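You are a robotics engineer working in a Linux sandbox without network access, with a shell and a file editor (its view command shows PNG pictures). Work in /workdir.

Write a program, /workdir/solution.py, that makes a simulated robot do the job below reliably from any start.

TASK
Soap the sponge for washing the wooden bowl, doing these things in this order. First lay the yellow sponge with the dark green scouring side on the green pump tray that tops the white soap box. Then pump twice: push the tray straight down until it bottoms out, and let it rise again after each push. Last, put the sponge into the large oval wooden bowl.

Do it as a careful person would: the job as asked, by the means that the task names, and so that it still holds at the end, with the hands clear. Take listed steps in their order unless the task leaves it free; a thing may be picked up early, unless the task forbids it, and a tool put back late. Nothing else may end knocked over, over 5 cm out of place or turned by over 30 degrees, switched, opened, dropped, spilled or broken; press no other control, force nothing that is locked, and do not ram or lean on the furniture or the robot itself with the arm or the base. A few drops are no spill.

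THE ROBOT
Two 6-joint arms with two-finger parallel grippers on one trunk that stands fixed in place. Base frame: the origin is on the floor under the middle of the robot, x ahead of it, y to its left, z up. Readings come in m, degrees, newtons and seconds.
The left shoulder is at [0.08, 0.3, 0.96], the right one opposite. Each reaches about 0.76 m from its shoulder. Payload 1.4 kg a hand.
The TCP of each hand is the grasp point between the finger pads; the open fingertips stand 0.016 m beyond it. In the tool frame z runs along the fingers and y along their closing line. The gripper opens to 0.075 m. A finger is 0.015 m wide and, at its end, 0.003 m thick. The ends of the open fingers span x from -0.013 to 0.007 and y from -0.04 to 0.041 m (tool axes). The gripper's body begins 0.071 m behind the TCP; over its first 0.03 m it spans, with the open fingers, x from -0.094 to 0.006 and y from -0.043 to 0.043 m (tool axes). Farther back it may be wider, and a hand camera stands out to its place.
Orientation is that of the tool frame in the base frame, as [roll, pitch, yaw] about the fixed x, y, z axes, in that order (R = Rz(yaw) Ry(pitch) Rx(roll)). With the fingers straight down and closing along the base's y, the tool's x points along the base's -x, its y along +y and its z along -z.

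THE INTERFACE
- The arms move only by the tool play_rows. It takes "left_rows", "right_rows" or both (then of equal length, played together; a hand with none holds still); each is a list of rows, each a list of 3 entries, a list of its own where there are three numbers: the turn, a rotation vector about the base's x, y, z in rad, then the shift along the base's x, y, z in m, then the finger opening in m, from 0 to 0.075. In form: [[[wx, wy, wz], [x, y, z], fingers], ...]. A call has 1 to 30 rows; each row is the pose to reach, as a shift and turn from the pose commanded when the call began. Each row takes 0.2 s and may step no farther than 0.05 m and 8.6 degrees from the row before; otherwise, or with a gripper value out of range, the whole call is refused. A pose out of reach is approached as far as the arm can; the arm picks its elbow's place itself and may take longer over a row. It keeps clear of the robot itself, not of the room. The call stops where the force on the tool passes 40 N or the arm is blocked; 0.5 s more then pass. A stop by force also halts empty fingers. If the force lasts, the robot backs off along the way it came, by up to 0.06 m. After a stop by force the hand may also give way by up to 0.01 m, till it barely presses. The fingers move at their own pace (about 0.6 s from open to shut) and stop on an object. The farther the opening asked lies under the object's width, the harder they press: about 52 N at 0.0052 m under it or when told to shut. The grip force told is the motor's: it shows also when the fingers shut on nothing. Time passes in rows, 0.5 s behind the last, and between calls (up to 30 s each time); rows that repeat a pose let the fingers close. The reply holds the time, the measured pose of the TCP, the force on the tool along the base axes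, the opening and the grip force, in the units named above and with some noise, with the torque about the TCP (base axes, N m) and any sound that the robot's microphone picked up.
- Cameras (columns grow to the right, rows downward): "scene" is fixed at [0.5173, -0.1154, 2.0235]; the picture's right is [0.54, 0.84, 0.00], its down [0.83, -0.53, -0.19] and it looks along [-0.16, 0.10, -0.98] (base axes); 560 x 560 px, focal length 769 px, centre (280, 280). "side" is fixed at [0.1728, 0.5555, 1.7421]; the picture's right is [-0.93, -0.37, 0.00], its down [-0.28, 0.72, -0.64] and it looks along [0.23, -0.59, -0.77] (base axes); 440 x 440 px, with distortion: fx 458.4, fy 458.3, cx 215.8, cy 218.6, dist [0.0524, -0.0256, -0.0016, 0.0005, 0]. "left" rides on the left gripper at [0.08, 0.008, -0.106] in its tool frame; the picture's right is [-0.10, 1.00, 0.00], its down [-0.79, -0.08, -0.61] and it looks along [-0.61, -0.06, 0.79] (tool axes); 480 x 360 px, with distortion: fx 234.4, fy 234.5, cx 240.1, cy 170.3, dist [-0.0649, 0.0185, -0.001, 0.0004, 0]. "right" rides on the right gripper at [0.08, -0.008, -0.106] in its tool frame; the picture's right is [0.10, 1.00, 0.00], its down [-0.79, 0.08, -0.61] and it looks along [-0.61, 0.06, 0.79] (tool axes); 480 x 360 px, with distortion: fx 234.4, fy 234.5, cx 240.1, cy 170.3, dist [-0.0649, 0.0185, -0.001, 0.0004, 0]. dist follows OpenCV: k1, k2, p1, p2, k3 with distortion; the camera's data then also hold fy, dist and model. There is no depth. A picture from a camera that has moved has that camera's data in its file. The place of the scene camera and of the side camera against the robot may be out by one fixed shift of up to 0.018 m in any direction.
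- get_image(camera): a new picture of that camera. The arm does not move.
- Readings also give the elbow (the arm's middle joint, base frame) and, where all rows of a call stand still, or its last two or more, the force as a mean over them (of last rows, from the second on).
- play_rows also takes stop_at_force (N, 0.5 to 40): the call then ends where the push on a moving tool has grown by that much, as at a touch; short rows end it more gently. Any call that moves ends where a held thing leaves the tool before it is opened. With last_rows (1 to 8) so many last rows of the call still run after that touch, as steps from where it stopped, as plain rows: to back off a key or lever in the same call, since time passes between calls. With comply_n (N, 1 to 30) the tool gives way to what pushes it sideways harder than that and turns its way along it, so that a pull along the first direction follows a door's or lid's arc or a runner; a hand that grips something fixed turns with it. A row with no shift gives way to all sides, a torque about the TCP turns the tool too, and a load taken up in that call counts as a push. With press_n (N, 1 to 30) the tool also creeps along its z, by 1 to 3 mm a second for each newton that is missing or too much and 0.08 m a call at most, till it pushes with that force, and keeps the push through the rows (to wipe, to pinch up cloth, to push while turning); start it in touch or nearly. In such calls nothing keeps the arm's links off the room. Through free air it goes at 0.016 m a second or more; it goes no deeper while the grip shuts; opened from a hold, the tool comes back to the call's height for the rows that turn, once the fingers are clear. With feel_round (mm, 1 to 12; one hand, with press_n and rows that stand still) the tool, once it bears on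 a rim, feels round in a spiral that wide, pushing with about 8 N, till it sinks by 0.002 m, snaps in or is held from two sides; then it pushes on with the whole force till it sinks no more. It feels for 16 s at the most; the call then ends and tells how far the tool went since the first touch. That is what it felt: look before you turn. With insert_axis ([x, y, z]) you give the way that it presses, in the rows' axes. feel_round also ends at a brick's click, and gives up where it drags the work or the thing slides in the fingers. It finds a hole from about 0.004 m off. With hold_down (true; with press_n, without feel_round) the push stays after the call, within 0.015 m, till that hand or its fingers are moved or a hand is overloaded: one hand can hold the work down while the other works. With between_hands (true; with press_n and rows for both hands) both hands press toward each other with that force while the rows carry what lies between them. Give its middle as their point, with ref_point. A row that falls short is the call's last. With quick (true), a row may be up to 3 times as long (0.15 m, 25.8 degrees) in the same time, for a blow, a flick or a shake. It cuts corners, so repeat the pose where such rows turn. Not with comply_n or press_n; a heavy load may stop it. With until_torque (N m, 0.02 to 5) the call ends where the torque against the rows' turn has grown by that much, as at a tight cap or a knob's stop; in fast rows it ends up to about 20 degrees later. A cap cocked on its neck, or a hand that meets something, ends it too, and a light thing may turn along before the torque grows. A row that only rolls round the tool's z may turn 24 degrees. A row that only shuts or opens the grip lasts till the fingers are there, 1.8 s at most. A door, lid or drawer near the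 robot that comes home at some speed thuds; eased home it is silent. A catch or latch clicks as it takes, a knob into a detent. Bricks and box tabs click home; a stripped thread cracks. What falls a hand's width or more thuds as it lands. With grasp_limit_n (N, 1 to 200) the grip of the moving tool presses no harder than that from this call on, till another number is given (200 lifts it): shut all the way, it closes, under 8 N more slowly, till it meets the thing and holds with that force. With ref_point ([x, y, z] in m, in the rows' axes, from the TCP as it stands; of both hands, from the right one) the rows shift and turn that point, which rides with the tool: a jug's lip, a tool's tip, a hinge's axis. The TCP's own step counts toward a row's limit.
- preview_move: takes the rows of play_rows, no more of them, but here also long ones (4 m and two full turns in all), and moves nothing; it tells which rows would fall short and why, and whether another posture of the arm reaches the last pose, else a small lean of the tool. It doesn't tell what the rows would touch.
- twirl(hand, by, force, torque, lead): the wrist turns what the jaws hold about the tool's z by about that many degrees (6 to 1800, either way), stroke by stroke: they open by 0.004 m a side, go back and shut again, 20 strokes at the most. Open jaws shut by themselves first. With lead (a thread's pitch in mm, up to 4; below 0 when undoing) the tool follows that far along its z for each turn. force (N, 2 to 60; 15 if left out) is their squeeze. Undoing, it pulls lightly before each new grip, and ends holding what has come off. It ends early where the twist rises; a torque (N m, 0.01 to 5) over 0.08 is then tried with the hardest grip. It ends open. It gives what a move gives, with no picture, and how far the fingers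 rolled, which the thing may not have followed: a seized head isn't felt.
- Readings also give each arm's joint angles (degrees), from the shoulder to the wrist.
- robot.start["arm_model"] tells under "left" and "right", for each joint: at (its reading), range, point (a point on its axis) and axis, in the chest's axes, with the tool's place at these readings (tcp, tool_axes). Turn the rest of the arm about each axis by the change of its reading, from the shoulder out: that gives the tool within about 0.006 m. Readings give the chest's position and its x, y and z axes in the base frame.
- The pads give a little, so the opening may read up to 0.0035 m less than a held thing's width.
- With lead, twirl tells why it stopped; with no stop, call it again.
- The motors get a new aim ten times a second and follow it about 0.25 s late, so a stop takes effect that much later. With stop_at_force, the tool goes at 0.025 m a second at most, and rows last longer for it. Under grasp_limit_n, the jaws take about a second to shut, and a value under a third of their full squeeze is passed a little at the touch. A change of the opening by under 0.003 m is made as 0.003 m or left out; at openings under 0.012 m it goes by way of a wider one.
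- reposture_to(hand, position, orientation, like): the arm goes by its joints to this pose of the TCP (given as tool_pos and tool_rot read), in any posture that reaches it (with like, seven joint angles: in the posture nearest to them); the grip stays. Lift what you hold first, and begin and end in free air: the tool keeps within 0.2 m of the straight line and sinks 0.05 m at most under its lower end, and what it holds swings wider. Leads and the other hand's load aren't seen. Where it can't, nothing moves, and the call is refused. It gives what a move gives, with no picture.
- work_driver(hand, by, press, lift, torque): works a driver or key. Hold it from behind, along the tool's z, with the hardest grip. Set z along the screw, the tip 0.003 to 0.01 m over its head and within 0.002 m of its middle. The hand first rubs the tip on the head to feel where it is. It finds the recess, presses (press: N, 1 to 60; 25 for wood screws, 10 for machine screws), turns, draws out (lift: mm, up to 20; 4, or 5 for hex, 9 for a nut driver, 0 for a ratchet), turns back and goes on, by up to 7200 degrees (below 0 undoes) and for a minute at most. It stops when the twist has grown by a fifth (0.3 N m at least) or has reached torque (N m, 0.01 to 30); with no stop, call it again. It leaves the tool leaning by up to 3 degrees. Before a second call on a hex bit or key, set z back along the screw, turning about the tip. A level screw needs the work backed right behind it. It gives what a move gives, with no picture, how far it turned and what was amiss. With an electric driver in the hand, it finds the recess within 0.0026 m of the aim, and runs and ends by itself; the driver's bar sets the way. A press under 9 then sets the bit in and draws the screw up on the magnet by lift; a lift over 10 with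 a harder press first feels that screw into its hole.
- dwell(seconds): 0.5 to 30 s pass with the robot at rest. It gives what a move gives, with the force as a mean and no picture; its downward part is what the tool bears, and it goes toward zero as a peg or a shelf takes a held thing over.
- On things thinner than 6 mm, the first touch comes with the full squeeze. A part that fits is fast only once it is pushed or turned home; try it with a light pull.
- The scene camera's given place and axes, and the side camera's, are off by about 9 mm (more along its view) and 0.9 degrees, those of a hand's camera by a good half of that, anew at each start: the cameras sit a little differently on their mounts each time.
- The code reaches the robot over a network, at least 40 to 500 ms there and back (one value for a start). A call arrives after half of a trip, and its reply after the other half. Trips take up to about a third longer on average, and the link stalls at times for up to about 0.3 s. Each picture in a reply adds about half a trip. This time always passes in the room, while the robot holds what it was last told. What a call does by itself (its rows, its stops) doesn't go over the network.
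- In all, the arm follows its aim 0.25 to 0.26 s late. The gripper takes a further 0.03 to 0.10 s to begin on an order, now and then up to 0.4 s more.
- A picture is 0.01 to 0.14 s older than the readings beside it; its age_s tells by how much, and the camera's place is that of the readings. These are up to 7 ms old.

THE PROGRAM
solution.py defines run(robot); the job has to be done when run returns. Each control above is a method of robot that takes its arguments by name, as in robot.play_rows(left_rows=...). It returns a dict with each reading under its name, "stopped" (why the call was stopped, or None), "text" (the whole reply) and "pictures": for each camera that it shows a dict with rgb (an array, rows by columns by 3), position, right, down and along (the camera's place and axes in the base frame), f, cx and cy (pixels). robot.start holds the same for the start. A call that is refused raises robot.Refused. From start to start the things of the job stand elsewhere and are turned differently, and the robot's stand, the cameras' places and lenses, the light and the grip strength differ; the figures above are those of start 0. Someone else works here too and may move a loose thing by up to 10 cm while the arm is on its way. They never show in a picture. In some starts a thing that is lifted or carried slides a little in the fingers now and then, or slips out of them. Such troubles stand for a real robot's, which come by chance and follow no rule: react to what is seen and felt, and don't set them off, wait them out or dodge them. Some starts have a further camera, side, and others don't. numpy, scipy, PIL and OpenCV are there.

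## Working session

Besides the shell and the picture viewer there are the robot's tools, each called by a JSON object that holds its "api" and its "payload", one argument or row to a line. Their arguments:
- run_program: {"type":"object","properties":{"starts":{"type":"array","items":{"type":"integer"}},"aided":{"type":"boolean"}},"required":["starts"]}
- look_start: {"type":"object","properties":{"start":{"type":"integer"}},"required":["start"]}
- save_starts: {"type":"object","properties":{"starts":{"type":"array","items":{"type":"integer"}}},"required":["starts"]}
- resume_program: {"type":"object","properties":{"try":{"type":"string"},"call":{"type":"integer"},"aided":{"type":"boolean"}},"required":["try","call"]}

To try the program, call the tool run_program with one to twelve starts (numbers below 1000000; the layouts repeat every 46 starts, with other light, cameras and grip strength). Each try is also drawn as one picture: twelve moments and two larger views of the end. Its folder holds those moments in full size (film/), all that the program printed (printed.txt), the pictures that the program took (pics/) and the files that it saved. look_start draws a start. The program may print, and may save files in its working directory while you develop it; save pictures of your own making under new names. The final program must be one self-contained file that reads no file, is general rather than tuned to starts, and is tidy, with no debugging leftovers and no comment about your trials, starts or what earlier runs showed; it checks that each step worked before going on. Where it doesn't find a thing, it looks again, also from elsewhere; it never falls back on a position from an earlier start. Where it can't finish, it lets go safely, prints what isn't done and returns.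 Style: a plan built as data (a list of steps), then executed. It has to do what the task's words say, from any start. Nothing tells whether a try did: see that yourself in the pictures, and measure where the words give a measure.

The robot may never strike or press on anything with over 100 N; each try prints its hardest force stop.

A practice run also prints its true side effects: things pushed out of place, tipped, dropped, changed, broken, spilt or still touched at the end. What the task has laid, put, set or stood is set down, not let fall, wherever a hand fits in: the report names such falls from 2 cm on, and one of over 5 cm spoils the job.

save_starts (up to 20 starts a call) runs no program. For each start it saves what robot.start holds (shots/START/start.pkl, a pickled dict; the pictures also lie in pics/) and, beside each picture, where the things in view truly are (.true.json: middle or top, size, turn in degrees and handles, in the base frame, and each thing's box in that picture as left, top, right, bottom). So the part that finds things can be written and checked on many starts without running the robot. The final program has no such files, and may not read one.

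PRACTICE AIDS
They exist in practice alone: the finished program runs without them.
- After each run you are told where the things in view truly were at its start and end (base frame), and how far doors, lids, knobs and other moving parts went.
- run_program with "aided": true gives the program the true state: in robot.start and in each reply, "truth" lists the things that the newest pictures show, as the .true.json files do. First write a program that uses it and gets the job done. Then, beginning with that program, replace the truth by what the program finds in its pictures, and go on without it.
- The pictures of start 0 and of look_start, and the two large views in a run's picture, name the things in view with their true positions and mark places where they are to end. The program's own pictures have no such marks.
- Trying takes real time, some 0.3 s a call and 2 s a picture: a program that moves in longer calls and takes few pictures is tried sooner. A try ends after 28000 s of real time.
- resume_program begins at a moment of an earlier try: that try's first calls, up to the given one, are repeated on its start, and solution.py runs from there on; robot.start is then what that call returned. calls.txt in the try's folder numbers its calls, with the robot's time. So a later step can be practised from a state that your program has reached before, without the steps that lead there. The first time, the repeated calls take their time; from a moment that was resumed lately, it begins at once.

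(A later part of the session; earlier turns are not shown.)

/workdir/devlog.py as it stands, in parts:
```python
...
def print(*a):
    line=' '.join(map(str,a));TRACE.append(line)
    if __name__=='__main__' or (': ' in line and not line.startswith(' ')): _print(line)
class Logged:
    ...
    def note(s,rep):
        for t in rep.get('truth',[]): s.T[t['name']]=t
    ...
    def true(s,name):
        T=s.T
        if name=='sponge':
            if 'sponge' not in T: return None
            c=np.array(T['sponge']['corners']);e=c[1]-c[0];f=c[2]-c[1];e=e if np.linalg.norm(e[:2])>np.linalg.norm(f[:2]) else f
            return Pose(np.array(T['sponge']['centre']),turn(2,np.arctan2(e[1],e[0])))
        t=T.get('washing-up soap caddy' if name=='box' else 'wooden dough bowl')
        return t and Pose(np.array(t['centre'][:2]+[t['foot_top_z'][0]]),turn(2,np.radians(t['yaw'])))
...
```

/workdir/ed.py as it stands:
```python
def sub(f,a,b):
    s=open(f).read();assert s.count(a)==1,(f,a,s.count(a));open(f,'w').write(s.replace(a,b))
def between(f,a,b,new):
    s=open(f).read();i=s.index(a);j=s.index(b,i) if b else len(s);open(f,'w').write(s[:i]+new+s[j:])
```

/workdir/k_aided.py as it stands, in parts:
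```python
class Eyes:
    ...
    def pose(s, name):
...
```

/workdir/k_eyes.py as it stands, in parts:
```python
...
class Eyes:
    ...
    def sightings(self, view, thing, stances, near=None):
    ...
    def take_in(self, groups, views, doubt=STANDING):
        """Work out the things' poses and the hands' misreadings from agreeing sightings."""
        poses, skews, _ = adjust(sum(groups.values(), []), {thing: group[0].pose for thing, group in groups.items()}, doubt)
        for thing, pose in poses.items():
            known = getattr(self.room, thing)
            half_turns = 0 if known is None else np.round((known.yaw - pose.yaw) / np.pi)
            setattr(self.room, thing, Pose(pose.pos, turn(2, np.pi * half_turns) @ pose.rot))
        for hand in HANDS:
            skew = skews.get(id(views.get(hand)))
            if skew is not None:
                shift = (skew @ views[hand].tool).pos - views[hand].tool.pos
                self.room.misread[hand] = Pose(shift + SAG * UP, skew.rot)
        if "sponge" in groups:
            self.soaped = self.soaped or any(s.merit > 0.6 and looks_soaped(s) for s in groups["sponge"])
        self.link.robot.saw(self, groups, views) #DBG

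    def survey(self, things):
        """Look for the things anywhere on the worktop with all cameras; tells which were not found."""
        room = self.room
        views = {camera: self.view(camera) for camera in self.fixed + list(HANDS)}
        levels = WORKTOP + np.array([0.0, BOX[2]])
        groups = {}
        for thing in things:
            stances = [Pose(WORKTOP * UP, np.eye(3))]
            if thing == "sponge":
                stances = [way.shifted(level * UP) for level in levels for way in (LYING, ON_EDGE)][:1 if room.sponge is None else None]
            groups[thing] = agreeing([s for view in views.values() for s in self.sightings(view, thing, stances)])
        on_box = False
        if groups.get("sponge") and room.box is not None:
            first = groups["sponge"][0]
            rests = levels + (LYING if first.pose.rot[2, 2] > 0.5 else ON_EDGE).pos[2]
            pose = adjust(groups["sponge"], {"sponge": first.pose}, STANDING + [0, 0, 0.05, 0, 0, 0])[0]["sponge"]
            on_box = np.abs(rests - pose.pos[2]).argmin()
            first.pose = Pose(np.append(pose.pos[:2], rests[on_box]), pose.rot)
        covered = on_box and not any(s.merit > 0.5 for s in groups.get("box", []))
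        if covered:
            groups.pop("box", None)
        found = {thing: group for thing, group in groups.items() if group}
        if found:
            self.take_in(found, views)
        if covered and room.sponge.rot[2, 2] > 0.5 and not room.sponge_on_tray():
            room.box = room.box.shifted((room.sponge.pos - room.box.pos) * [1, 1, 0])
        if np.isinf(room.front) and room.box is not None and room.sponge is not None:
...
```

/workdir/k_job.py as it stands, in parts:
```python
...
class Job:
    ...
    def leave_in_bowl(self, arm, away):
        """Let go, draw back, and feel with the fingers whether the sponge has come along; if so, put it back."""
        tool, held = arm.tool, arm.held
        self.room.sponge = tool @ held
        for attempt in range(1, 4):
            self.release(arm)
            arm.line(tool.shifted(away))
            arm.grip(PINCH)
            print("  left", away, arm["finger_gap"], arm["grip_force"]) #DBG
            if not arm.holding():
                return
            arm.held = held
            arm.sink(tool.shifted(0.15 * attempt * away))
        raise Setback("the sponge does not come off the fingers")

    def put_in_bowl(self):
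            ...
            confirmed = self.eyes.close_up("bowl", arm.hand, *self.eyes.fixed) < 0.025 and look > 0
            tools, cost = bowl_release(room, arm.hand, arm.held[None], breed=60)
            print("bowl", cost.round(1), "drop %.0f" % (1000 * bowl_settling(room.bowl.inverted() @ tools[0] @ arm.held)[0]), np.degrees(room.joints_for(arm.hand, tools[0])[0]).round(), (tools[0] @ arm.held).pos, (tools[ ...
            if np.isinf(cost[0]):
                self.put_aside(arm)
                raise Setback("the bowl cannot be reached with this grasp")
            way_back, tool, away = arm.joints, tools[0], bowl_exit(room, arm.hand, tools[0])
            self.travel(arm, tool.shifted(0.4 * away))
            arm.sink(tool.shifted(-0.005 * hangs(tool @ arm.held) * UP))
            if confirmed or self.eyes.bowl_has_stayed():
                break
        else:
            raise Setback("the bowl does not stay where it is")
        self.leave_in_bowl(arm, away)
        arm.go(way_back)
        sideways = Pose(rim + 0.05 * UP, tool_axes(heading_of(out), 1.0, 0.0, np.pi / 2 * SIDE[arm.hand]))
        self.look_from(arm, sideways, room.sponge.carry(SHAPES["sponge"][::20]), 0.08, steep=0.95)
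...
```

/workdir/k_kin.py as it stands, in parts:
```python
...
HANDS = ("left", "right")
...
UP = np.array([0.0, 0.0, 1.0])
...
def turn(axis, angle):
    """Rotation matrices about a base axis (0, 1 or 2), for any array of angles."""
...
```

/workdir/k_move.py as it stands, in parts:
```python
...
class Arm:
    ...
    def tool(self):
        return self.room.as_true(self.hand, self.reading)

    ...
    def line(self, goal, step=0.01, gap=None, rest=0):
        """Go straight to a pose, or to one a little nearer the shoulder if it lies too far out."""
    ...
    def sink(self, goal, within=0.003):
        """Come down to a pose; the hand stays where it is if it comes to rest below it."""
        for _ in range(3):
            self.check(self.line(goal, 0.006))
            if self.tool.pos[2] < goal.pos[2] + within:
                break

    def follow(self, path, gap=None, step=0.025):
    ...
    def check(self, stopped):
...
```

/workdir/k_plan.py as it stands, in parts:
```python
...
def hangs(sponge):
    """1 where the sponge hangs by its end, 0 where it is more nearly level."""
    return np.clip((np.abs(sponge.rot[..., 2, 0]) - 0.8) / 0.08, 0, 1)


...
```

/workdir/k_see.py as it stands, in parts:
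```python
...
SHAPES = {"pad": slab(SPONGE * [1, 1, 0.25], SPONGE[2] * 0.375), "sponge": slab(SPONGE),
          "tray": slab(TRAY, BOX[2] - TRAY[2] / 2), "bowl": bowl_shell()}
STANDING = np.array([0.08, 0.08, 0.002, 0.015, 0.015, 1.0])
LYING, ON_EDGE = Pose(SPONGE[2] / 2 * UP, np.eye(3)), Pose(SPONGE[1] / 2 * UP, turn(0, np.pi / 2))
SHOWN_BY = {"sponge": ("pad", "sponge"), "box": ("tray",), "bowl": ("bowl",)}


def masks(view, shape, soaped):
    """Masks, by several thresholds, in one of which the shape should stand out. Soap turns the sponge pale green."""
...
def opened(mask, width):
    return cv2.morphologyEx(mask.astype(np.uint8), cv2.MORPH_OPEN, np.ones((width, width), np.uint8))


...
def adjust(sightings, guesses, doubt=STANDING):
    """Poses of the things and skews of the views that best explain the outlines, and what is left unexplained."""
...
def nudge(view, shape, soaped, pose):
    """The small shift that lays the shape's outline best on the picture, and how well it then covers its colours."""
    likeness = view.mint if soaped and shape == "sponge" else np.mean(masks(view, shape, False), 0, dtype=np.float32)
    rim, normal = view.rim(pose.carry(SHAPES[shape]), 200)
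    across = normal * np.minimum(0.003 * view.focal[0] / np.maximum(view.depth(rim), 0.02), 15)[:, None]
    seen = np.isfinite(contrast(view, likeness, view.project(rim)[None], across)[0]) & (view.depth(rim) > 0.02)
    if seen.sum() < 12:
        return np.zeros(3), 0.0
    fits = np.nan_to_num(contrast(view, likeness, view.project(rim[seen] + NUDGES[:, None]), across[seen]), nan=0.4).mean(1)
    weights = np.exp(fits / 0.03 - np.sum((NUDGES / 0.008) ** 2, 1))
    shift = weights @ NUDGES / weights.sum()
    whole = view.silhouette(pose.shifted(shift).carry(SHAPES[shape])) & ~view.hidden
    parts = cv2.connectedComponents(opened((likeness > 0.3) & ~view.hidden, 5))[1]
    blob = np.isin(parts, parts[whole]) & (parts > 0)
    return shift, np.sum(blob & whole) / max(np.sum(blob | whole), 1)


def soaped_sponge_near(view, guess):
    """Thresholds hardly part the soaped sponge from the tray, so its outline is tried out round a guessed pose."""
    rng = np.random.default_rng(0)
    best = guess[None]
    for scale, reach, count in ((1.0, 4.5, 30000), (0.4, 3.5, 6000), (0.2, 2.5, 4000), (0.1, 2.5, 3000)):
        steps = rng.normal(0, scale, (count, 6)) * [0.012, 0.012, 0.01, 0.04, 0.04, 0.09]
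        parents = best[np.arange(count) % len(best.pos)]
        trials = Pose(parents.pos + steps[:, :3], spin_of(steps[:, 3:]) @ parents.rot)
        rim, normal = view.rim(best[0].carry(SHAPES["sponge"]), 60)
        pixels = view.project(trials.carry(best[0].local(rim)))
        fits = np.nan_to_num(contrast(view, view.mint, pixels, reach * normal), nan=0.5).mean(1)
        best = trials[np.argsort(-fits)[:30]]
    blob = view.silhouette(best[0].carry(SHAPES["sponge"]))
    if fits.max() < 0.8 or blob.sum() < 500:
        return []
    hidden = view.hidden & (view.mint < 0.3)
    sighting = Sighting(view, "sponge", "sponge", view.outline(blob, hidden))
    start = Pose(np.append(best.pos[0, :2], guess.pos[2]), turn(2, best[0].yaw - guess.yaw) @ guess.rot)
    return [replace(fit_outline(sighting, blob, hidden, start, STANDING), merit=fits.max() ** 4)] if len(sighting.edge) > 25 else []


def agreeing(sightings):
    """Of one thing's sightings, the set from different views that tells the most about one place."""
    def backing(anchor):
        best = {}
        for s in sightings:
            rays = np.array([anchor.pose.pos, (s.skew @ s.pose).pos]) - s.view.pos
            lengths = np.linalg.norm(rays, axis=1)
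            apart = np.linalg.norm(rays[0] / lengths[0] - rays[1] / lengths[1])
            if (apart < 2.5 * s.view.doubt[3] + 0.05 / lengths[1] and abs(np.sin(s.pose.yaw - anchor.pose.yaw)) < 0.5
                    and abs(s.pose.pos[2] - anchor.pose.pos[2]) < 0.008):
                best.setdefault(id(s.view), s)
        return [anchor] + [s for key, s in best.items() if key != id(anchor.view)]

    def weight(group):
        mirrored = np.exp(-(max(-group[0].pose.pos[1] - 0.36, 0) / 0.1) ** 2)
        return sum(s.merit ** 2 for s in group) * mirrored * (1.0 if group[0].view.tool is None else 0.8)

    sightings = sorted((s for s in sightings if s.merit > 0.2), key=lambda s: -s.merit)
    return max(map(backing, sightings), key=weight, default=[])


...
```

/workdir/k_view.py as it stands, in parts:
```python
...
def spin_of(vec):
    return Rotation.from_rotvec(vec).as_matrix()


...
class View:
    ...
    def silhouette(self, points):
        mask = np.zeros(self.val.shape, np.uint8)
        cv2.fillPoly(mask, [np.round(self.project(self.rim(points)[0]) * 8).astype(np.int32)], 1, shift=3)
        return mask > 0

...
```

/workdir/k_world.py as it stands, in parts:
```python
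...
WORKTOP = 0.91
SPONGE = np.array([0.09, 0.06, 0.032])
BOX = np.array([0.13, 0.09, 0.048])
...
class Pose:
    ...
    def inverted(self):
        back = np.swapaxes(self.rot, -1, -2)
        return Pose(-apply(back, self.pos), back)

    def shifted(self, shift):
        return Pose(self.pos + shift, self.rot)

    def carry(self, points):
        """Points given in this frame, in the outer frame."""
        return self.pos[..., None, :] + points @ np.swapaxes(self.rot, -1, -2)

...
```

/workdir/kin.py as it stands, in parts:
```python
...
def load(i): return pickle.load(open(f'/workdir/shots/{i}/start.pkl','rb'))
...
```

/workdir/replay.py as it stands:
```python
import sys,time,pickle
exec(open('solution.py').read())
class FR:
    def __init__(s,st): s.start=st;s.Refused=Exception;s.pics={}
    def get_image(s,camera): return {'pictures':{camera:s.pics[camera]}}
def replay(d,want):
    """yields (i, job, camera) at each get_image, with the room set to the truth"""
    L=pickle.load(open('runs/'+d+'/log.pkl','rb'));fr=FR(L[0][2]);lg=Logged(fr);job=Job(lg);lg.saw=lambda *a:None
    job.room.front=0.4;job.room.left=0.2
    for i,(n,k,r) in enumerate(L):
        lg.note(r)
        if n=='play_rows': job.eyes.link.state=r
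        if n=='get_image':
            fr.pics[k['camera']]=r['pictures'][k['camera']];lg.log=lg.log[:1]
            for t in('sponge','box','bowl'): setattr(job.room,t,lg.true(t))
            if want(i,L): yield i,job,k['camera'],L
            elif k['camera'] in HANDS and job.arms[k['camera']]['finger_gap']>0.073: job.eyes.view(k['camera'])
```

View /workdir/view/a.png

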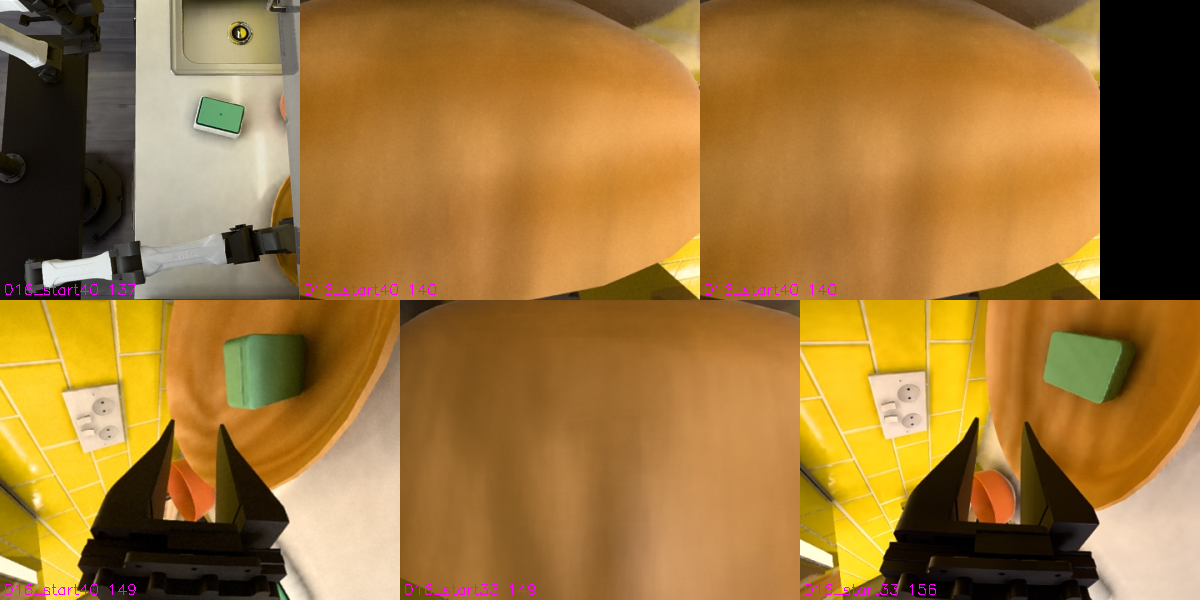

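```bash
cd /workdir && cat k_view.py && cat ed.py build.sh head.py k_kin.py
```

```text
# ---------------------------------------------------------------- pictures
def spin_of(vec):
    return Rotation.from_rotvec(vec).as_matrix()


def hull_order(pixels):
    return cv2.convexHull(pixels.astype(np.float32), returnPoints=False)[:, 0]


def outside_by(corners, pixels):
    """Signed distance of pixels from the convex hull of the corners."""
    ring = corners[hull_order(corners)]
    edges = np.roll(ring, -1, 0) - ring
    normals = edges[:, ::-1] * [1, -1] / np.maximum(np.linalg.norm(edges, axis=1, keepdims=True), 1e-9)
    return (pixels @ normals.T - np.sum(ring * normals, 1)).max(1)


def camera_pose(picture):
    u, _, vt = np.linalg.svd(np.array([picture["right"], picture["down"], picture["along"]], float))
    return Pose(np.array(picture["position"], float), (u @ vt).T)


class View:
    """A picture with its camera. Pixels are 'flat' once the lens distortion is taken out."""

    def __init__(self, picture, camera, tool=None):
        self.pos, self.axes = camera.pos, camera.rot.T
        self.focal = np.array([picture["f"], picture.get("fy", picture["f"])], float)
        self.centre = np.array([picture["cx"], picture["cy"]], float)
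        self.dist = np.array(picture.get("dist", np.zeros(5)), float)
        self.rgb = cv2.GaussianBlur(np.asarray(picture["rgb"], np.float32) / 255, (0, 0), 0.8)
        self.hue, self.sat, self.val = np.moveaxis(cv2.cvtColor(self.rgb, cv2.COLOR_RGB2HSV), -1, 0)
        self.white = max(np.percentile(self.val, 92), 0.5)
        self.hidden = np.zeros(self.val.shape, bool)
        self.carried = np.zeros(self.val.shape, bool)
        self.tool = tool
        self.pivot = self.pos if tool is None else tool.pos
        self.doubt = np.repeat([0.007, 0.011] if tool is None else [0.007, 0.05], 3)

    def skew(self, error):
        """What a pose error of the camera, in units of its doubt, does to the world that it sees."""
        shift, rot = error[:3] * self.doubt[:3], spin_of(error[3:] * self.doubt[3:])
        return Pose(self.pivot - rot @ self.pivot + shift, rot)

    def depth(self, points):
        return (points - self.pos) @ self.axes[2]

    def project_flat(self, points):
        local = (points - self.pos) @ self.axes.T
        return local[..., :2] / np.maximum(local[..., 2:], 0.02) * self.focal + self.centre

    def project(self, points):
        x, y = np.moveaxis(np.clip((self.project_flat(points) - self.centre) / self.focal, -1.6, 1.6), -1, 0)
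        k1, k2, p1, p2, k3 = self.dist
        r2 = x * x + y * y
        gain = 1 + r2 * (k1 + r2 * (k2 + r2 * k3))
        bent = [x * gain + 2 * p1 * x * y + p2 * (r2 + 2 * x * x), y * gain + p1 * (r2 + 2 * y * y) + 2 * p2 * x * y]
        return np.stack(bent, -1) * self.focal + self.centre

    def flatten(self, pixels):
        matrix = np.array([[self.focal[0], 0, self.centre[0]], [0, self.focal[1], self.centre[1]], [0, 0, 1]])
        pixels = np.asarray(pixels, float).reshape(-1, 1, 2)
        return cv2.undistortPoints(pixels, matrix, self.dist, P=matrix).reshape(-1, 2)

    def on_level(self, pixels, height, near=None):
        """Where the rays through these pixels meet a level plane; rays that only graze it end beside the point near."""
        xy = (self.flatten(pixels) - self.centre) / self.focal
        rays = np.column_stack([xy, np.ones(len(xy))]) @ self.axes
        rays /= np.linalg.norm(rays, axis=1, keepdims=True)
        fall, pull = np.minimum(rays[:, 2], -0.05), 0.0 if near is None else 0.03
        beside = 0.0 if near is None else rays @ (near - self.pos)
        return self.pos + rays * (((height - self.pos[2]) * fall + pull * beside) / (fall ** 2 + pull))[:, None]

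    def ahead(self):
        """For each pixel, how far ahead of the robot it lies at the height of the bowl's rim."""
        rows, columns = np.indices(self.val.shape).reshape(2, -1)
        return self.on_level(np.column_stack([columns, rows]), WORKTOP + BOWL[2])[:, 0].reshape(self.val.shape)

    def mint(self):
        """How much each pixel looks like the soaped sponge, which is a paler and lighter green than the tray."""
        red, green = self.rgb[..., 0], self.rgb[..., 1]
        greenness = np.interp(self.hue, [65, 90, 155, 180], [0, 1, 1, 0]) * np.interp(self.sat, [0.08, 0.18], [0, 1])
        return (greenness * np.interp(red / (green + 1e-3), [0.35, 0.75], [0, 1]) * np.sqrt(red / self.white)).astype(np.float32)

    def sample(self, image, pixels):
        pixels = np.asarray(pixels, np.float32)
        return cv2.remap(image, pixels[..., 0], pixels[..., 1], cv2.INTER_LINEAR, borderMode=cv2.BORDER_REPLICATE)

    def rim(self, points, count=100):
        """Points spread evenly along the outline that a convex body shows, and their outward normals in the picture."""
        ring = points[hull_order(self.project_flat(points))]
        ring = np.vstack([ring, ring[:1]])
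        run = np.append(0, np.cumsum(np.linalg.norm(np.diff(self.project_flat(ring), axis=0), axis=1)))
        rim = np.column_stack([np.interp(np.arange(count) * run[-1] / count, run, axis) for axis in ring.T])
        along = np.roll(self.project(rim), -1, 0) - np.roll(self.project(rim), 1, 0)
        return rim, along[:, ::-1] * [1, -1] / np.maximum(np.linalg.norm(along, axis=1, keepdims=True), 1e-9)

    def silhouette(self, points):
        mask = np.zeros(self.val.shape, np.uint8)
        cv2.fillPoly(mask, [np.round(self.project(self.rim(points)[0]) * 8).astype(np.int32)], 1, shift=3)
        return mask > 0

    def covered_by(self, centres, radii):
        mask = np.zeros(self.val.shape, np.uint8)
        for pixel, radius, depth in zip(self.project(centres), radii, self.depth(centres)):
            if depth > 1.2 * radius:
                cv2.circle(mask, np.round(pixel).astype(int).tolist(), int(self.focal[0] * radius / depth), 1, -1)
        return mask > 0

    def outline(self, blob, hidden, most=120):
        """Flat pixels on a convex blob's edge, without dents, the picture's border and what borders on hidden pixels."""
        contours = cv2.findContours(blob.astype(np.uint8), cv2.RETR_EXTERNAL, cv2.CHAIN_APPROX_NONE)[0]
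        contour = np.vstack([c[:, 0] for c in contours]).astype(float)
        along = np.roll(contour, -4, 0) - np.roll(contour, 4, 0)
        normal = along[:, ::-1] * [-1, 1] / np.maximum(np.linalg.norm(along, axis=1, keepdims=True), 1e-9)
        steps = np.arange(-2.5, 3.1, 0.5)
        colours = self.sample(self.rgb, contour[:, None] + normal[:, None] * steps[:, None])
        slope = np.linalg.norm(np.diff(colours, axis=1), axis=2) ** 3 + 1e-12
        edge = contour + normal * (slope @ (steps[:-1] + 0.25) / slope.sum(1))[:, None]
        keep = np.all((contour > 2) & (contour < np.array(blob.shape[::-1]) - 3), 1)
        keep &= outside_by(contour, contour) > -2.5
        keep &= self.sample(hidden.astype(np.float32), (contour + 4 * normal)[None])[0] < 0.5
        edge = edge[keep]
        return self.flatten(edge[:: max(1, len(edge) // most)]) if len(edge) else edge

    def coloured(self, hue_from, hue_to, sat, val):
        return (self.hue > hue_from) & (self.hue < hue_to) & (self.sat > sat) & (self.val > val * self.white)


MOUNT_SHIFTS = np.column_stack(grid(*[np.arange(-0.015, 0.0151, 0.00125)] * 3))


def fingertip_fit(view):
    """How well each shift of a hand camera on its mount lays the open fingertips on edges in its picture."""
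    light = np.sqrt(view.val)
    score = np.zeros(len(MOUNT_SHIFTS))
    for side in (-1, 1):
        ends = [(x, side * (OPEN / 2 + 0.0005 + y), z) for z, xs, thick in FINGER_END for x in xs for y in (0, thick)]
        rim, normal = view.rim(view.tool.carry(np.array(ends)), 60)
        tip = view.tool.local(rim)[:, 2] > -0.012
        pixels = view.project(rim[tip] - (MOUNT_SHIFTS @ view.tool.rot.T)[:, None])
        step = view.sample(light, pixels + 1.5 * normal[tip]) - view.sample(light, pixels - 1.5 * normal[tip])
        score += np.clip(step, -0.05, 0.3).mean(1)
    return score
def sub(f,a,b):
    s=open(f).read();assert s.count(a)==1,(f,a,s.count(a));open(f,'w').write(s.replace(a,b))
def between(f,a,b,new):
    s=open(f).read();i=s.index(a);j=s.index(b,i) if b else len(s);open(f,'w').write(s[:i]+new+s[j:])
#!/bin/bash
# build.sh dev|final
P="head.py k_kin.py k_world.py k_view.py k_see.py k_eyes.py k_plan.py k_move.py k_job.py"
if [ "$1" = final ]; then cat $P | grep -v '#DBG' > solution.py; else cat $P devlog.py > solution.py; fi
python -c "import ast;ast.parse(open('solution.py').read())" && wc -l solution.py
import functools
import itertools
from dataclasses import dataclass, replace

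import cv2
import numpy as np
from scipy import ndimage
from scipy.optimize import least_squares
from scipy.spatial.transform import Rotation


class Setback(Exception):
    """A step did not go as planned; it may be tried again."""


# ---------------------------------------------------------------- the arms
HANDS = ("left", "right")
SIDE = {"left": 1.0, "right": -1.0}
UP = np.array([0.0, 0.0, 1.0])
UPPER_ARM, FOREARM, WRIST_LINK = 0.264, 0.2522, 0.074
FOREARM_BEND = np.radians(13.76)
WRIST_IN_TOOL = np.array([-0.044, 0.0, -0.1663])
JOINT_LOW = np.radians([-100.0, -88.0, 16.0, -88.0, -88.0, -118.0])
JOINT_HIGH = np.radians([100.0, 118.0, 175.0, 88.0, 88.0, 118.0])
LEAST_ELBOW = np.radians(27)  # straighter than this, the arm moves erratically and misreads forces


def arm_base(hand):
    return np.array([0.06, 0.3 * SIDE[hand], 0.96])


def turn(axis, angle):
    """Rotation matrices about a base axis (0, 1 or 2), for any array of angles."""
    angle = np.asarray(angle, float)
    i, j = (axis + 1) % 3, (axis + 2) % 3
    m = np.zeros(angle.shape + (3, 3))
    m[..., axis, axis] = 1.0
    m[..., i, i] = m[..., j, j] = np.cos(angle)
    m[..., j, i] = np.sin(angle)
    m[..., i, j] = -np.sin(angle)
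    return m


def apply(rot, vec):
    return np.einsum("...ij,...j->...i", rot, vec)


def tool_axes(heading, tilt, roll=0.0, spin=0.0):
    """Fingers down, leaning by tilt towards heading, rolled about that heading, spun about themselves."""
    return turn(2, heading) @ turn(0, roll) @ turn(1, np.pi - np.asarray(tilt)) @ turn(2, spin)


def forward(hand, q):
    """TCP, tool axes and the points shoulder, elbow, joint 4, wrist, joint 5 motor for joint angles q."""
    q = np.asarray(q, float)
    swing = turn(2, q[..., 0])
    shoulder = arm_base(hand) + 0.02 * swing[..., 0]
    elbow = shoulder + UPPER_ARM * (swing @ turn(1, q[..., 1]))[..., 2]
    joint4 = elbow + FOREARM * (swing @ turn(1, q[..., 1] + q[..., 2] - FOREARM_BEND))[..., 2]
    link = swing @ turn(1, q[..., 1] + q[..., 2] + q[..., 3])
    wrist = joint4 + WRIST_LINK * link[..., 2]
    rot = link @ turn(0, q[..., 4]) @ turn(2, q[..., 5])
    points = np.stack([shoulder, elbow, joint4, wrist, wrist - 0.06 * link[..., 0]], -2)
    return wrist - apply(rot, WRIST_IN_TOOL), rot, points


def inverse(hand, pos, rot):
    """Joint angles for tool poses, and their least distance from a joint's end (negative: out of reach)."""
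    wrist = pos + apply(rot, WRIST_IN_TOOL) - arm_base(hand)
    swing = np.arctan2(wrist[..., 1], wrist[..., 0])
    local = turn(2, -swing) @ rot
    pitch = np.arctan2(local[..., 0, 2], local[..., 2, 2]) % (2 * np.pi)
    side = -np.arcsin(np.clip(local[..., 1, 2], -1, 1))
    spin = np.arctan2(local[..., 1, 0], local[..., 1, 1])
    out = np.hypot(wrist[..., 0], wrist[..., 1]) - 0.02 - WRIST_LINK * np.sin(pitch)
    high = wrist[..., 2] - WRIST_LINK * np.cos(pitch)
    cosine = (out ** 2 + high ** 2 - UPPER_ARM ** 2 - FOREARM ** 2) / (2 * UPPER_ARM * FOREARM)
    bend = np.arccos(np.clip(cosine, -1, 1))
    lift = np.arctan2(out, high) - np.arctan2(FOREARM * np.sin(bend), UPPER_ARM + FOREARM * np.cos(bend))
    elbow = bend + FOREARM_BEND
    q = np.stack([swing, lift, elbow, pitch - lift - elbow, side, spin], -1)
    slack = np.minimum(q - JOINT_LOW, JOINT_HIGH - q).min(-1)
    return q, slack - np.maximum(cosine - 1, 0)
```

```bash
cd /workdir && export OMP_NUM_THREADS=1 && cat > glancetest.py <<'E'
import sys,pickle,glob,re
exec(open('replay.py').read())
out=[];ims=[]
for d in sorted(sum([glob.glob(f'runs/{p}_*') for p in sys.argv[1:]],[])):
    try: L=pickle.load(open(d+'/log.pkl','rb'));tr=open(d+'/trace.txt').read()
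    except Exception: continue
    gl=[int(m) for m in re.findall(r'(\d+) glance box',tr)]
    if not gl: continue
    fr=FR(L[0][2]);lg=Logged(fr);job=Job(lg);room=job.room;bel=None
    for i,(n,k,r) in enumerate(L[:gl[-1]+1]):
        lg.note(r)
        if n=='play_rows': job.eyes.link.state=r
        if n=='saw' and 'mis' in k:
            h,p,w,q,th=k['mis'];room.misread[h]=Pose(p,spin_of(np.radians(w)))
            if 'box' in th: bel=th['box'][0]
        if n=='get_image':
            h=k['camera'];fr.pics[h]=r['pictures'][h];lg.log=lg.log[:1]
            if i in gl:
                arm=job.arms[h];t=lg.true('box');room.box=Pose(bel*[1,1,0]+WORKTOP*UP,t.rot)
                m=re.findall(r'(\d+) (?:release|vantage) .*?true-believed \[(.*?)\]',tr);e=np.array(min(m,key=lambda a:abs(int(a[0])-i))[1].split(),float)/1000
                arm.held=arm.tool.inverted()@lg.true('sponge').shifted(-e)
                view=job.eyes.view(h);pose=view.tool@arm.tool.inverted()@room.box
                shift,ov=nudge(view,'tray',False,pose);arm.held=None
                like=np.mean(masks(view,'tray',False),0,dtype=np.float32)
                parts=cv2.connectedComponents(opened((like>0.3)&~view.hidden,5))[1]
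                w0=view.silhouette(pose.shifted(shift).carry(SHAPES['tray']))&~view.hidden;blob=np.isin(parts,parts[w0])&(parts>0)
                def cover(p):
                    w=view.silhouette(p.carry(SHAPES['tray']))&~view.hidden;return np.sum(blob&w)/max(np.sum(blob|w),1)
                fw=room.box.rot[:,0]*np.sign(room.box.rot[:,0]@(arm.tool.pos-view.pos+view.tool.pos-arm.tool.pos))
                print(d[5:],i,'tilt %.0f'%np.degrees(np.arccos(-arm.tool.rot[2,2])),'ov %.2f'%ov,'along',' '.join('%.2f'%cover(pose.shifted(shift+s*fw)) for s in(-.08,-.05,-.03,.03,.05)),'moved %.0f'%(1000*np.linalg.norm((t.pos-bel)[:2])),(shift@room.box.rot*1000).round(),flush=True)
            elif h in HANDS and job.arms[h]['finger_gap']>0.073: job.eyes.view(h)
E
(python glancetest.py 016 014 > /tmp/g1.txt 2>&1 &  python glancetest.py 015 013 > /tmp/g2.txt 2>&1; wait); cat /tmp/g1.txt /tmp/g2.txt
```

```text
Traceback (most recent call last):
  File "/workdir/glancetest.py", line 30, in <module>
    print(d[5:],i,'tilt %.0f'%np.degrees(np.arccos(-arm.tool.rot[2,2])),'ov %.2f'%ov,'along',' '.join('%.2f'%cover(pose.shifted(shift+s*fw)) for s in(-.08,-.05,-.03,.03,.05)),'moved %.0f'%(1000*np.linalg.norm((t.pos-bel)[:2])),(shift@room.box.rot*1000).round(),flush=True)
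    ~~~~~^^^^^^^^^^^^^^^^^^^^^^^^^^^^^^^^^^^^^^^^^^^^^^^^^^^^^^^^^^^^^^^^^^^^^^^^^^^^^^^^^^^^^^^^^^^^^^^^^^^^^^^^^^^^^^^^^^^^^^^^^^^^^^^^^^^^^^^^^^^^^^^^^^^^^^^^^^^^^^^^^^^^^^^^^^^^^^^^^^^^^^^^^^^^^^^^^^^^^^^^^^^^^^^^^^^^^^^^^^^^^^^^^^^^^^^^^^^^^^^^^^^^^^^^^^^^^^^^^^^^^^^
TypeError: print() got an unexpected keyword argument 'flush'
Traceback (most recent call last):
  File "/workdir/glancetest.py", line 30, in <module>
    print(d[5:],i,'tilt %.0f'%np.degrees(np.arccos(-arm.tool.rot[2,2])),'ov %.2f'%ov,'along',' '.join('%.2f'%cover(pose.shifted(shift+s*fw)) for s in(-.08,-.05,-.03,.03,.05)),'moved %.0f'%(1000*np.linalg.norm((t.pos-bel)[:2])),(shift@room.box.rot*1000).round(),flush=True)
    ~~~~~^^^^^^^^^^^^^^^^^^^^^^^^^^^^^^^^^^^^^^^^^^^^^^^^^^^^^^^^^^^^^^^^^^^^^^^^^^^^^^^^^^^^^^^^^^^^^^^^^^^^^^^^^^^^^^^^^^^^^^^^^^^^^^^^^^^^^^^^^^^^^^^^^^^^^^^^^^^^^^^^^^^^^^^^^^^^^^^^^^^^^^^^^^^^^^^^^^^^^^^^^^^^^^^^^^^^^^^^^^^^^^^^^^^^^^^^^^^^^^^^^^^^^^^^^^^^^^^^^^^^^^^
TypeError: print() got an unexpected keyword argument 'flush'
```

```bash
cd /workdir && export OMP_NUM_THREADS=1 && sed -i 's/,flush=True//' glancetest.py && (python glancetest.py 016 014 > /tmp/g1.txt 2>&1 &  python glancetest.py 015 013 > /tmp/g2.txt 2>&1; wait); cat /tmp/g1.txt /tmp/g2.txt
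```

```text
014_start10 45 tilt 41 ov 0.90 along 0.28 0.28 0.30 0.03 0.00 moved 5 [-1.  0. -2.]
014_start11 47 tilt 40 ov 0.91 along 0.31 0.31 0.32 0.00 0.00 moved 3 [ 3. -1. -1.]
014_start13 58 tilt 30 ov 0.88 along 0.40 0.39 0.39 0.00 0.00 moved 7 [ 2. -5. -4.]
014_start14 50 tilt 41 ov 0.84 along 0.50 0.50 0.51 0.02 0.00 moved 9 [ 1.  3. -4.]
014_start15 41 tilt 32 ov 0.33 along 0.06 0.06 0.09 0.00 0.00 moved 15 [12. -1.  4.]
014_start16 77 tilt 40 ov 0.93 along 0.57 0.57 0.57 0.01 0.00 moved 3 [-4. -3. -4.]
014_start17 46 tilt 31 ov 0.91 along 0.41 0.41 0.41 0.00 0.00 moved 3 [-1.  1. -5.]
014_start27 44 tilt 42 ov 0.95 along 0.71 0.72 0.72 0.03 0.00 moved 4 [-1. -3. -5.]
014_start7 41 tilt 30 ov 0.96 along 0.73 0.73 0.74 0.00 0.00 moved 3 [-1.  1. -2.]
014_start9 49 tilt 40 ov 0.89 along 0.80 0.80 0.80 0.00 0.00 moved 3 [3. 1. 0.]
016_start20 43 tilt 41 ov 0.88 along 0.38 0.40 0.48 0.10 0.02 moved 4 [ 4. -1. -3.]
016_start28 136 tilt 40 ov 0.86 along 0.14 0.16 0.29 0.00 0.00 moved 21 [-2.  2.  1.]
016_start31 41 tilt 50 ov 0.78 along 0.25 0.27 0.28 0.12 0.02 moved 2 [ 5. -1. -3.]
016_start32 37 tilt 40 ov 0.77 along 0.41 0.41 0.41 0.00 0.00 moved 7 [-6.  4. -5.]
016_start33 42 tilt 40 ov 0.80 along 0.18 0.18 0.27 0.06 0.03 moved 14 [ 2.  4. -4.]
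016_start35 46 tilt 40 ov 0.93 along 0.95 0.95 0.95 0.07 0.00 moved 83 [10. -3. -5.]
016_start38 59 tilt 51 ov 0.78 along 0.24 0.29 0.35 0.13 0.03 moved 16 [-2. -9. -6.]
016_start39 42 tilt 30 ov 0.82 along 0.26 0.26 0.26 0.00 0.00 moved 6 [ 3. -1. -1.]
016_start40 39 tilt 41 ov 0.77 along 0.47 0.49 0.50 0.07 0.01 moved 0 [-5.  2. -7.]
016_start41 79 tilt 31 ov 0.86 along 0.58 0.58 0.58 0.00 0.00 moved 3 [-1. -0.  0.]
013_start1 42 tilt 42 ov 0.91 along 0.28 0.28 0.37 0.05 0.00 moved 6 [ 4. -3. -5.]
013_start12 56 tilt 42 ov 0.92 along 0.42 0.41 0.41 0.00 0.00 moved 3 [ 4. -3. -2.]
013_start22 44 tilt 30 ov 0.91 along 0.39 0.39 0.39 0.00 0.00 moved 4 [ 6. -2. -1.]
013_start27 47 tilt 41 ov 0.91 along 0.82 0.82 0.82 0.01 0.00 moved 4 [-1. -3. -3.]
013_start36 41 tilt 52 ov 0.90 along 0.59 0.60 0.60 0.14 0.05 moved 2 [-6. -0. -2.]
013_start4 40 tilt 30 ov 0.95 along 0.54 0.53 0.53 0.00 0.00 moved 7 [-1. -2. -4.]
013_start5 39 tilt 21 ov 0.89 along 0.22 0.24 0.31 0.01 0.00 moved 5 [-4.  2. -4.]
013_start6 42 tilt 41 ov 0.80 along 0.53 0.53 0.53 0.01 0.00 moved 11 [-5. 10. -6.]
013_start7 39 tilt 31 ov 0.92 along 0.77 0.77 0.78 0.00 0.00 moved 3 [-1.  2. -2.]
013_start8 70 tilt 52 ov 0.95 along 0.46 0.46 0.46 0.00 0.00 moved 3 [ 3.  3. -3.]
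015_start19 75 tilt 32 ov 0.92 along 0.62 0.62 0.62 0.00 0.00 moved 7 [-0.  3. -2.]
015_start20 43 tilt 40 ov 0.90 along 0.38 0.38 0.38 0.03 0.00 moved 2 [ 3.  1. -5.]
015_start21 41 tilt 41 ov 0.92 along 0.48 0.48 0.48 0.00 0.00 moved 1 [ 2. -1. -2.]
015_start23 41 tilt 51 ov 0.51 along 0.20 0.22 0.26 0.10 0.05 moved 7 [-2. -5. -8.]
015_start24 43 tilt 40 ov 0.86 along 0.55 0.55 0.55 0.00 0.00 moved 1 [-2.  2. -6.]
015_start25 46 tilt 40 ov 0.92 along 0.32 0.33 0.39 0.11 0.06 moved 1 [-1.  2. -4.]
015_start26 73 tilt 30 ov 0.87 along 0.44 0.44 0.44 0.00 0.00 moved 3 [-2.  4. -3.]
015_start28 166 tilt 41 ov 0.79 along 0.24 0.25 0.26 0.01 0.00 moved 14 [-4.  0.  2.]
015_start29 40 tilt 23 ov 0.94 along 0.60 0.60 0.60 0.00 0.00 moved 3 [ 3. -4. -0.]
015_start30 42 tilt 31 ov 0.85 along 0.15 0.20 0.29 0.20 0.11 moved 4 [-1. -1. -5.]
```

```bash
cd /workdir && mkdir -p old/v16 && cp k_*.py head.py old/v16/ && cat survrep.py && python - <<'E'
from ed import *
between('k_see.py','    whole = view.silhouette(pose.shifted(shift).carry(SHAPES[shape]))','\n\ndef soaped_sponge_near','''    parts = cv2.connectedComponents(opened((likeness > 0.3) & ~view.hidden, 5))[1]

    def overlap(lengthwise):
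        whole = view.silhouette(pose.shifted(shift + lengthwise * pose.rot[:, 0]).carry(SHAPES[shape])) & ~view.hidden
        blob = np.isin(parts, parts[whole]) & (parts > 0)
        return np.sum(blob & whole) / max(np.sum(blob | whole), 1)

    shows_an_end = overlap(0) > max(overlap(-0.04), overlap(0.04)) + 0.05
    return shift, overlap(0) * shows_an_end
''')
sub('k_see.py','''LYING, ON_EDGE = Pose(SPONGE[2] / 2 * UP, np.eye(3)), Pose(SPONGE[1] / 2 * UP, turn(0, np.pi / 2))
''','''LYING, ON_EDGE = Pose(SPONGE[2] / 2 * UP, np.eye(3)), Pose(SPONGE[1] / 2 * UP, turn(0, np.pi / 2))
LEANING = [Pose(0.042 * UP, turn(1, np.radians(slope))) for slope in (-42, 42)]
SPONGE_STANCES = [way.shifted(WORKTOP * UP) for way in [LYING, ON_EDGE, LYING.shifted(BOX * UP), ON_EDGE.shifted(BOX * UP), *LEANING]]
''')
sub('k_see.py','''and abs(s.pose.pos[2] - anchor.pose.pos[2]) < 0.008):''','''and abs(s.pose.pos[2] - anchor.pose.pos[2]) < 0.008 and alike(s.pose, anchor.pose)):''')
sub('k_see.py','''def agreeing(sightings):''','''def alike(pose, other):
    """Whether two poses have about the same slant."""
    return abs(pose.rot[:, 2] @ other.rot[:, 2]) > 0.85


def agreeing(sightings):''')
sub('k_eyes.py','Pose(pose.pos, turn(2, np.pi * half_turns) @ pose.rot))','Pose(pose.pos, pose.rot @ turn(2, np.pi * half_turns)))')
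between('k_eyes.py','        levels = WORKTOP + np.array','        covered = on_box','''        groups = {}
        for thing in things:
            stances = SPONGE_STANCES[:None if room.sponge else 1] if thing == "sponge" else [Pose(WORKTOP * UP, np.eye(3))]
            groups[thing] = agreeing([s for view in views.values() for s in self.sightings(view, thing, stances)])
        on_box = False
        if groups.get("sponge") and room.box is not None:
            first = groups["sponge"][0]
            pose = adjust(groups["sponge"], {"sponge": first.pose}, STANDING + [0, 0, 0.05, 0, 0, 0])[0]["sponge"]
            rests = [way.pos[2] for way in SPONGE_STANCES if abs(way.rot[2, 2] - pose.rot[2, 2]) < 0.15]
            first.pose = Pose(np.append(pose.pos[:2], min(rests, key=lambda rest: abs(rest - pose.pos[2]))), pose.rot)
            on_box = first.pose.pos[2] > WORKTOP + BOX[2]
''')
sub('k_move.py','''        """Come down to a pose; the hand stays where it is if it comes to rest below it."""
        for _ in range(3):
            self.check(self.line(goal, 0.006))
            if self.tool.pos[2] < goal.pos[2] + within:
                break
''','''        """Come down to a pose, or stay where the hand comes to rest below it; tells how much of the order is left unspent."""
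        unspent = 0.0
        for _ in range(3):
            self.check(self.line(goal, 0.006))
            unspent += max(self.tool.pos[2] - goal.pos[2], 0)
            if self.tool.pos[2] < goal.pos[2] + within:
                break
        return unspent

    def set_on(self, goal):
        """Come down until the load is borne, and stop leaning on it."""
        unspent = self.sink(goal)
        self.check(self.line(self.tool.shifted(unspent * UP)))
''')
sub('k_job.py','            arm.sink(tool.shifted(-0.005 * hangs(tool @ arm.held) * UP))','            arm.set_on(tool.shifted(-0.005 * hangs(tool @ arm.held) * UP))')
sub('k_job.py','            arm.sink(tool.shifted(0.15 * attempt * away))','            arm.set_on(tool.shifted(0.15 * attempt * away))')
sub('k_job.py','''            arm.line(tool.shifted(away))
''','''            arm.line(tool.shifted(0.01 * UP))
            arm.line(tool.shifted(away))
''')
E
./build.sh dev; grep -l "saw box.*sponge" runs/01[3-6]*/trace.txt | xargs grep -c "saw box.*sponge" | grep -v ":1$"
```

```text
exec(open('replay.py').read())
import glob
def is_survey(i,L): return L[i][1]['camera']=='right' and L[i-1][0]=='get_image' and L[i-1][1]['camera']=='left' and i>20
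for d in sys.argv[1:]:
  n=0
  for i,job,cam,L in replay(d,is_survey):
    n+=1
    if n>2: break
    t=job.room.sponge;job.eyes.soaped=any('pump the second' in str(k) for m,k,r in L[:i] if m=='mark');box=job.room.box;t0=time.time()
    miss=job.eyes.survey(['box','bowl','sponge']);p=job.room.sponge
    print(d,i,miss,'true',t.pos,'err',((p.pos-t.pos)*1000).round(),'yaw %.0f'%((np.degrees(p.yaw-t.yaw)+90)%180-90),'flat %.1f'%p.rot[2,2],'box',((job.room.box.pos-box.pos)*1000).round(),'%.0f s'%(time.time()-t0))
    if p.rot[2,2]<0.5: print('   sweep',[np.round(sweep(job.room,h,q)[0],1) for h in HANDS for q in range(4)],[np.min(access(job.room,h,p)) for h in HANDS])
1552 solution.py
runs/013_start8/trace.txt:2
runs/014_start9/trace.txt:4
runs/015_start19/trace.txt:2
runs/015_start20/trace.txt:8
runs/015_start28/trace.txt:3
runs/016_start28/trace.txt:2
runs/016_start35/trace.txt:7
```

```bash
cd /workdir && export OMP_NUM_THREADS=1 && sed -i "s/if n>2: break/if n>3: break/; s/    if p.rot\[2,2\]<0.5: print/    if p.rot[2,2]<0.9: print/" survrep.py && (python survrep.py 016_start35 016_start28 013_start8 014_start9 > /tmp/g1.txt 2>&1 & python survrep.py 015_start19 015_start20 015_start28 > /tmp/g2.txt 2>&1; wait); cat /tmp/g1.txt /tmp/g2.txt; grep -c "saw box.*sponge" runs/0[01]*/trace.txt | grep -v ":[01]$"
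```

```text
016_start35 78 [] true [ 0.552 -0.026  0.953] err [-4. -3. -1.] yaw -2 flat 0.8 box [-5. -3.  0.] 14 s
   sweep [np.float64(13.0), np.float64(4.1), np.float64(inf), np.float64(24.5), np.float64(12.1), np.float64(3.4), np.float64(inf), np.float64(24.3)] [np.float64(0.36798110243151866), np.float64(inf)]
016_start35 112 [] true [ 0.552 -0.026  0.953] err [-2. -2. -1.] yaw -2 flat 0.8 box [-3. -2. -0.] 13 s
   sweep [np.float64(13.3), np.float64(4.2), np.float64(inf), np.float64(24.6), np.float64(12.3), np.float64(3.5), np.float64(inf), np.float64(24.4)] [np.float64(1.290433856535342), np.float64(inf)]
016_start35 134 [] true [ 0.552 -0.026  0.953] err [-3. -2. -1.] yaw -2 flat 0.8 box [-3. -2. -0.] 18 s
   sweep [np.float64(13.1), np.float64(4.1), np.float64(inf), np.float64(24.6), np.float64(12.1), np.float64(3.5), np.float64(inf), np.float64(24.3)] [np.float64(0.665738070101944), np.float64(inf)]
016_start28 106 [] true [0.43  0.019 0.926] err [5. 2. 0.] yaw -0 flat 1.0 box [ 3.  1. -0.] 16 s
013_start8 41 [] true [ 0.426 -0.054  0.926] err [ 4. -1.  1.] yaw -0 flat 1.0 box [ 4. -1. -1.] 13 s
014_start9 40 [] true [ 0.374 -0.291  1.104] err [  -1.  446. -176.] yaw 40 flat 1.0 box [-21. -21.  -3.] 12 s
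014_start9 131 [] true [0.507 0.015 0.943] err [-5.  2. -2.] yaw 1 flat 0.0 box [-8. -2. -1.] 5 s
   sweep [np.float64(5.4), np.float64(2.7), np.float64(4.8), np.float64(5.5), np.float64(5.5), np.float64(2.3), np.float64(5.2), np.float64(5.1)] [np.float64(inf), np.float64(inf)]
014_start9 157 [] true [0.486 0.057 0.926] err [-6.  2.  0.] yaw 1 flat 1.0 box [-8. -0. -1.] 5 s
015_start19 44 [] true [ 0.434 -0.026  0.926] err [2. 4. 1.] yaw -0 flat 1.0 box [ 0.  1. -2.] 13 s
015_start20 102 [] true [0.536 0.212 0.989] err [-6. -4. -0.] yaw -0 flat 0.0 box [0. 0. 0.] 5 s
   sweep [np.float64(inf), np.float64(inf), np.float64(4.1), np.float64(inf), np.float64(inf), np.float64(inf), np.float64(inf), np.float64(inf)] [np.float64(inf), np.float64(inf)]
015_start20 111 [] true [0.536 0.212 0.989] err [-6. -4. -0.] yaw -0 flat 0.0 box [0. 0. 0.] 5 s
   sweep [np.float64(inf), np.float64(inf), np.float64(4.1), np.float64(inf), np.float64(inf), np.float64(inf), np.float64(inf), np.float64(inf)] [np.float64(inf), np.float64(inf)]
015_start20 120 [] true [0.536 0.212 0.989] err [-7. -4. -0.] yaw -0 flat 0.0 box [0. 0. 0.] 6 s
   sweep [np.float64(inf), np.float64(inf), np.float64(4.2), np.float64(inf), np.float64(inf), np.float64(inf), np.float64(inf), np.float64(inf)] [np.float64(inf), np.float64(inf)]
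015_start28 92 [] true [ 0.43  -0.031  0.926] err [4. 2. 1.] yaw -1 flat 1.0 box [ 4.  1. -0.] 18 s
015_start28 135 [] true [ 0.431 -0.029  0.926] err [5. 1. 1.] yaw -0 flat 1.0 box [ 5.  0. -0.] 17 s
runs/013_start8/trace.txt:2
runs/014_start9/trace.txt:4
runs/015_start19/trace.txt:2
runs/015_start20/trace.txt:8
runs/015_start28/trace.txt:3
runs/016_start28/trace.txt:2
runs/016_start35/trace.txt:7
```

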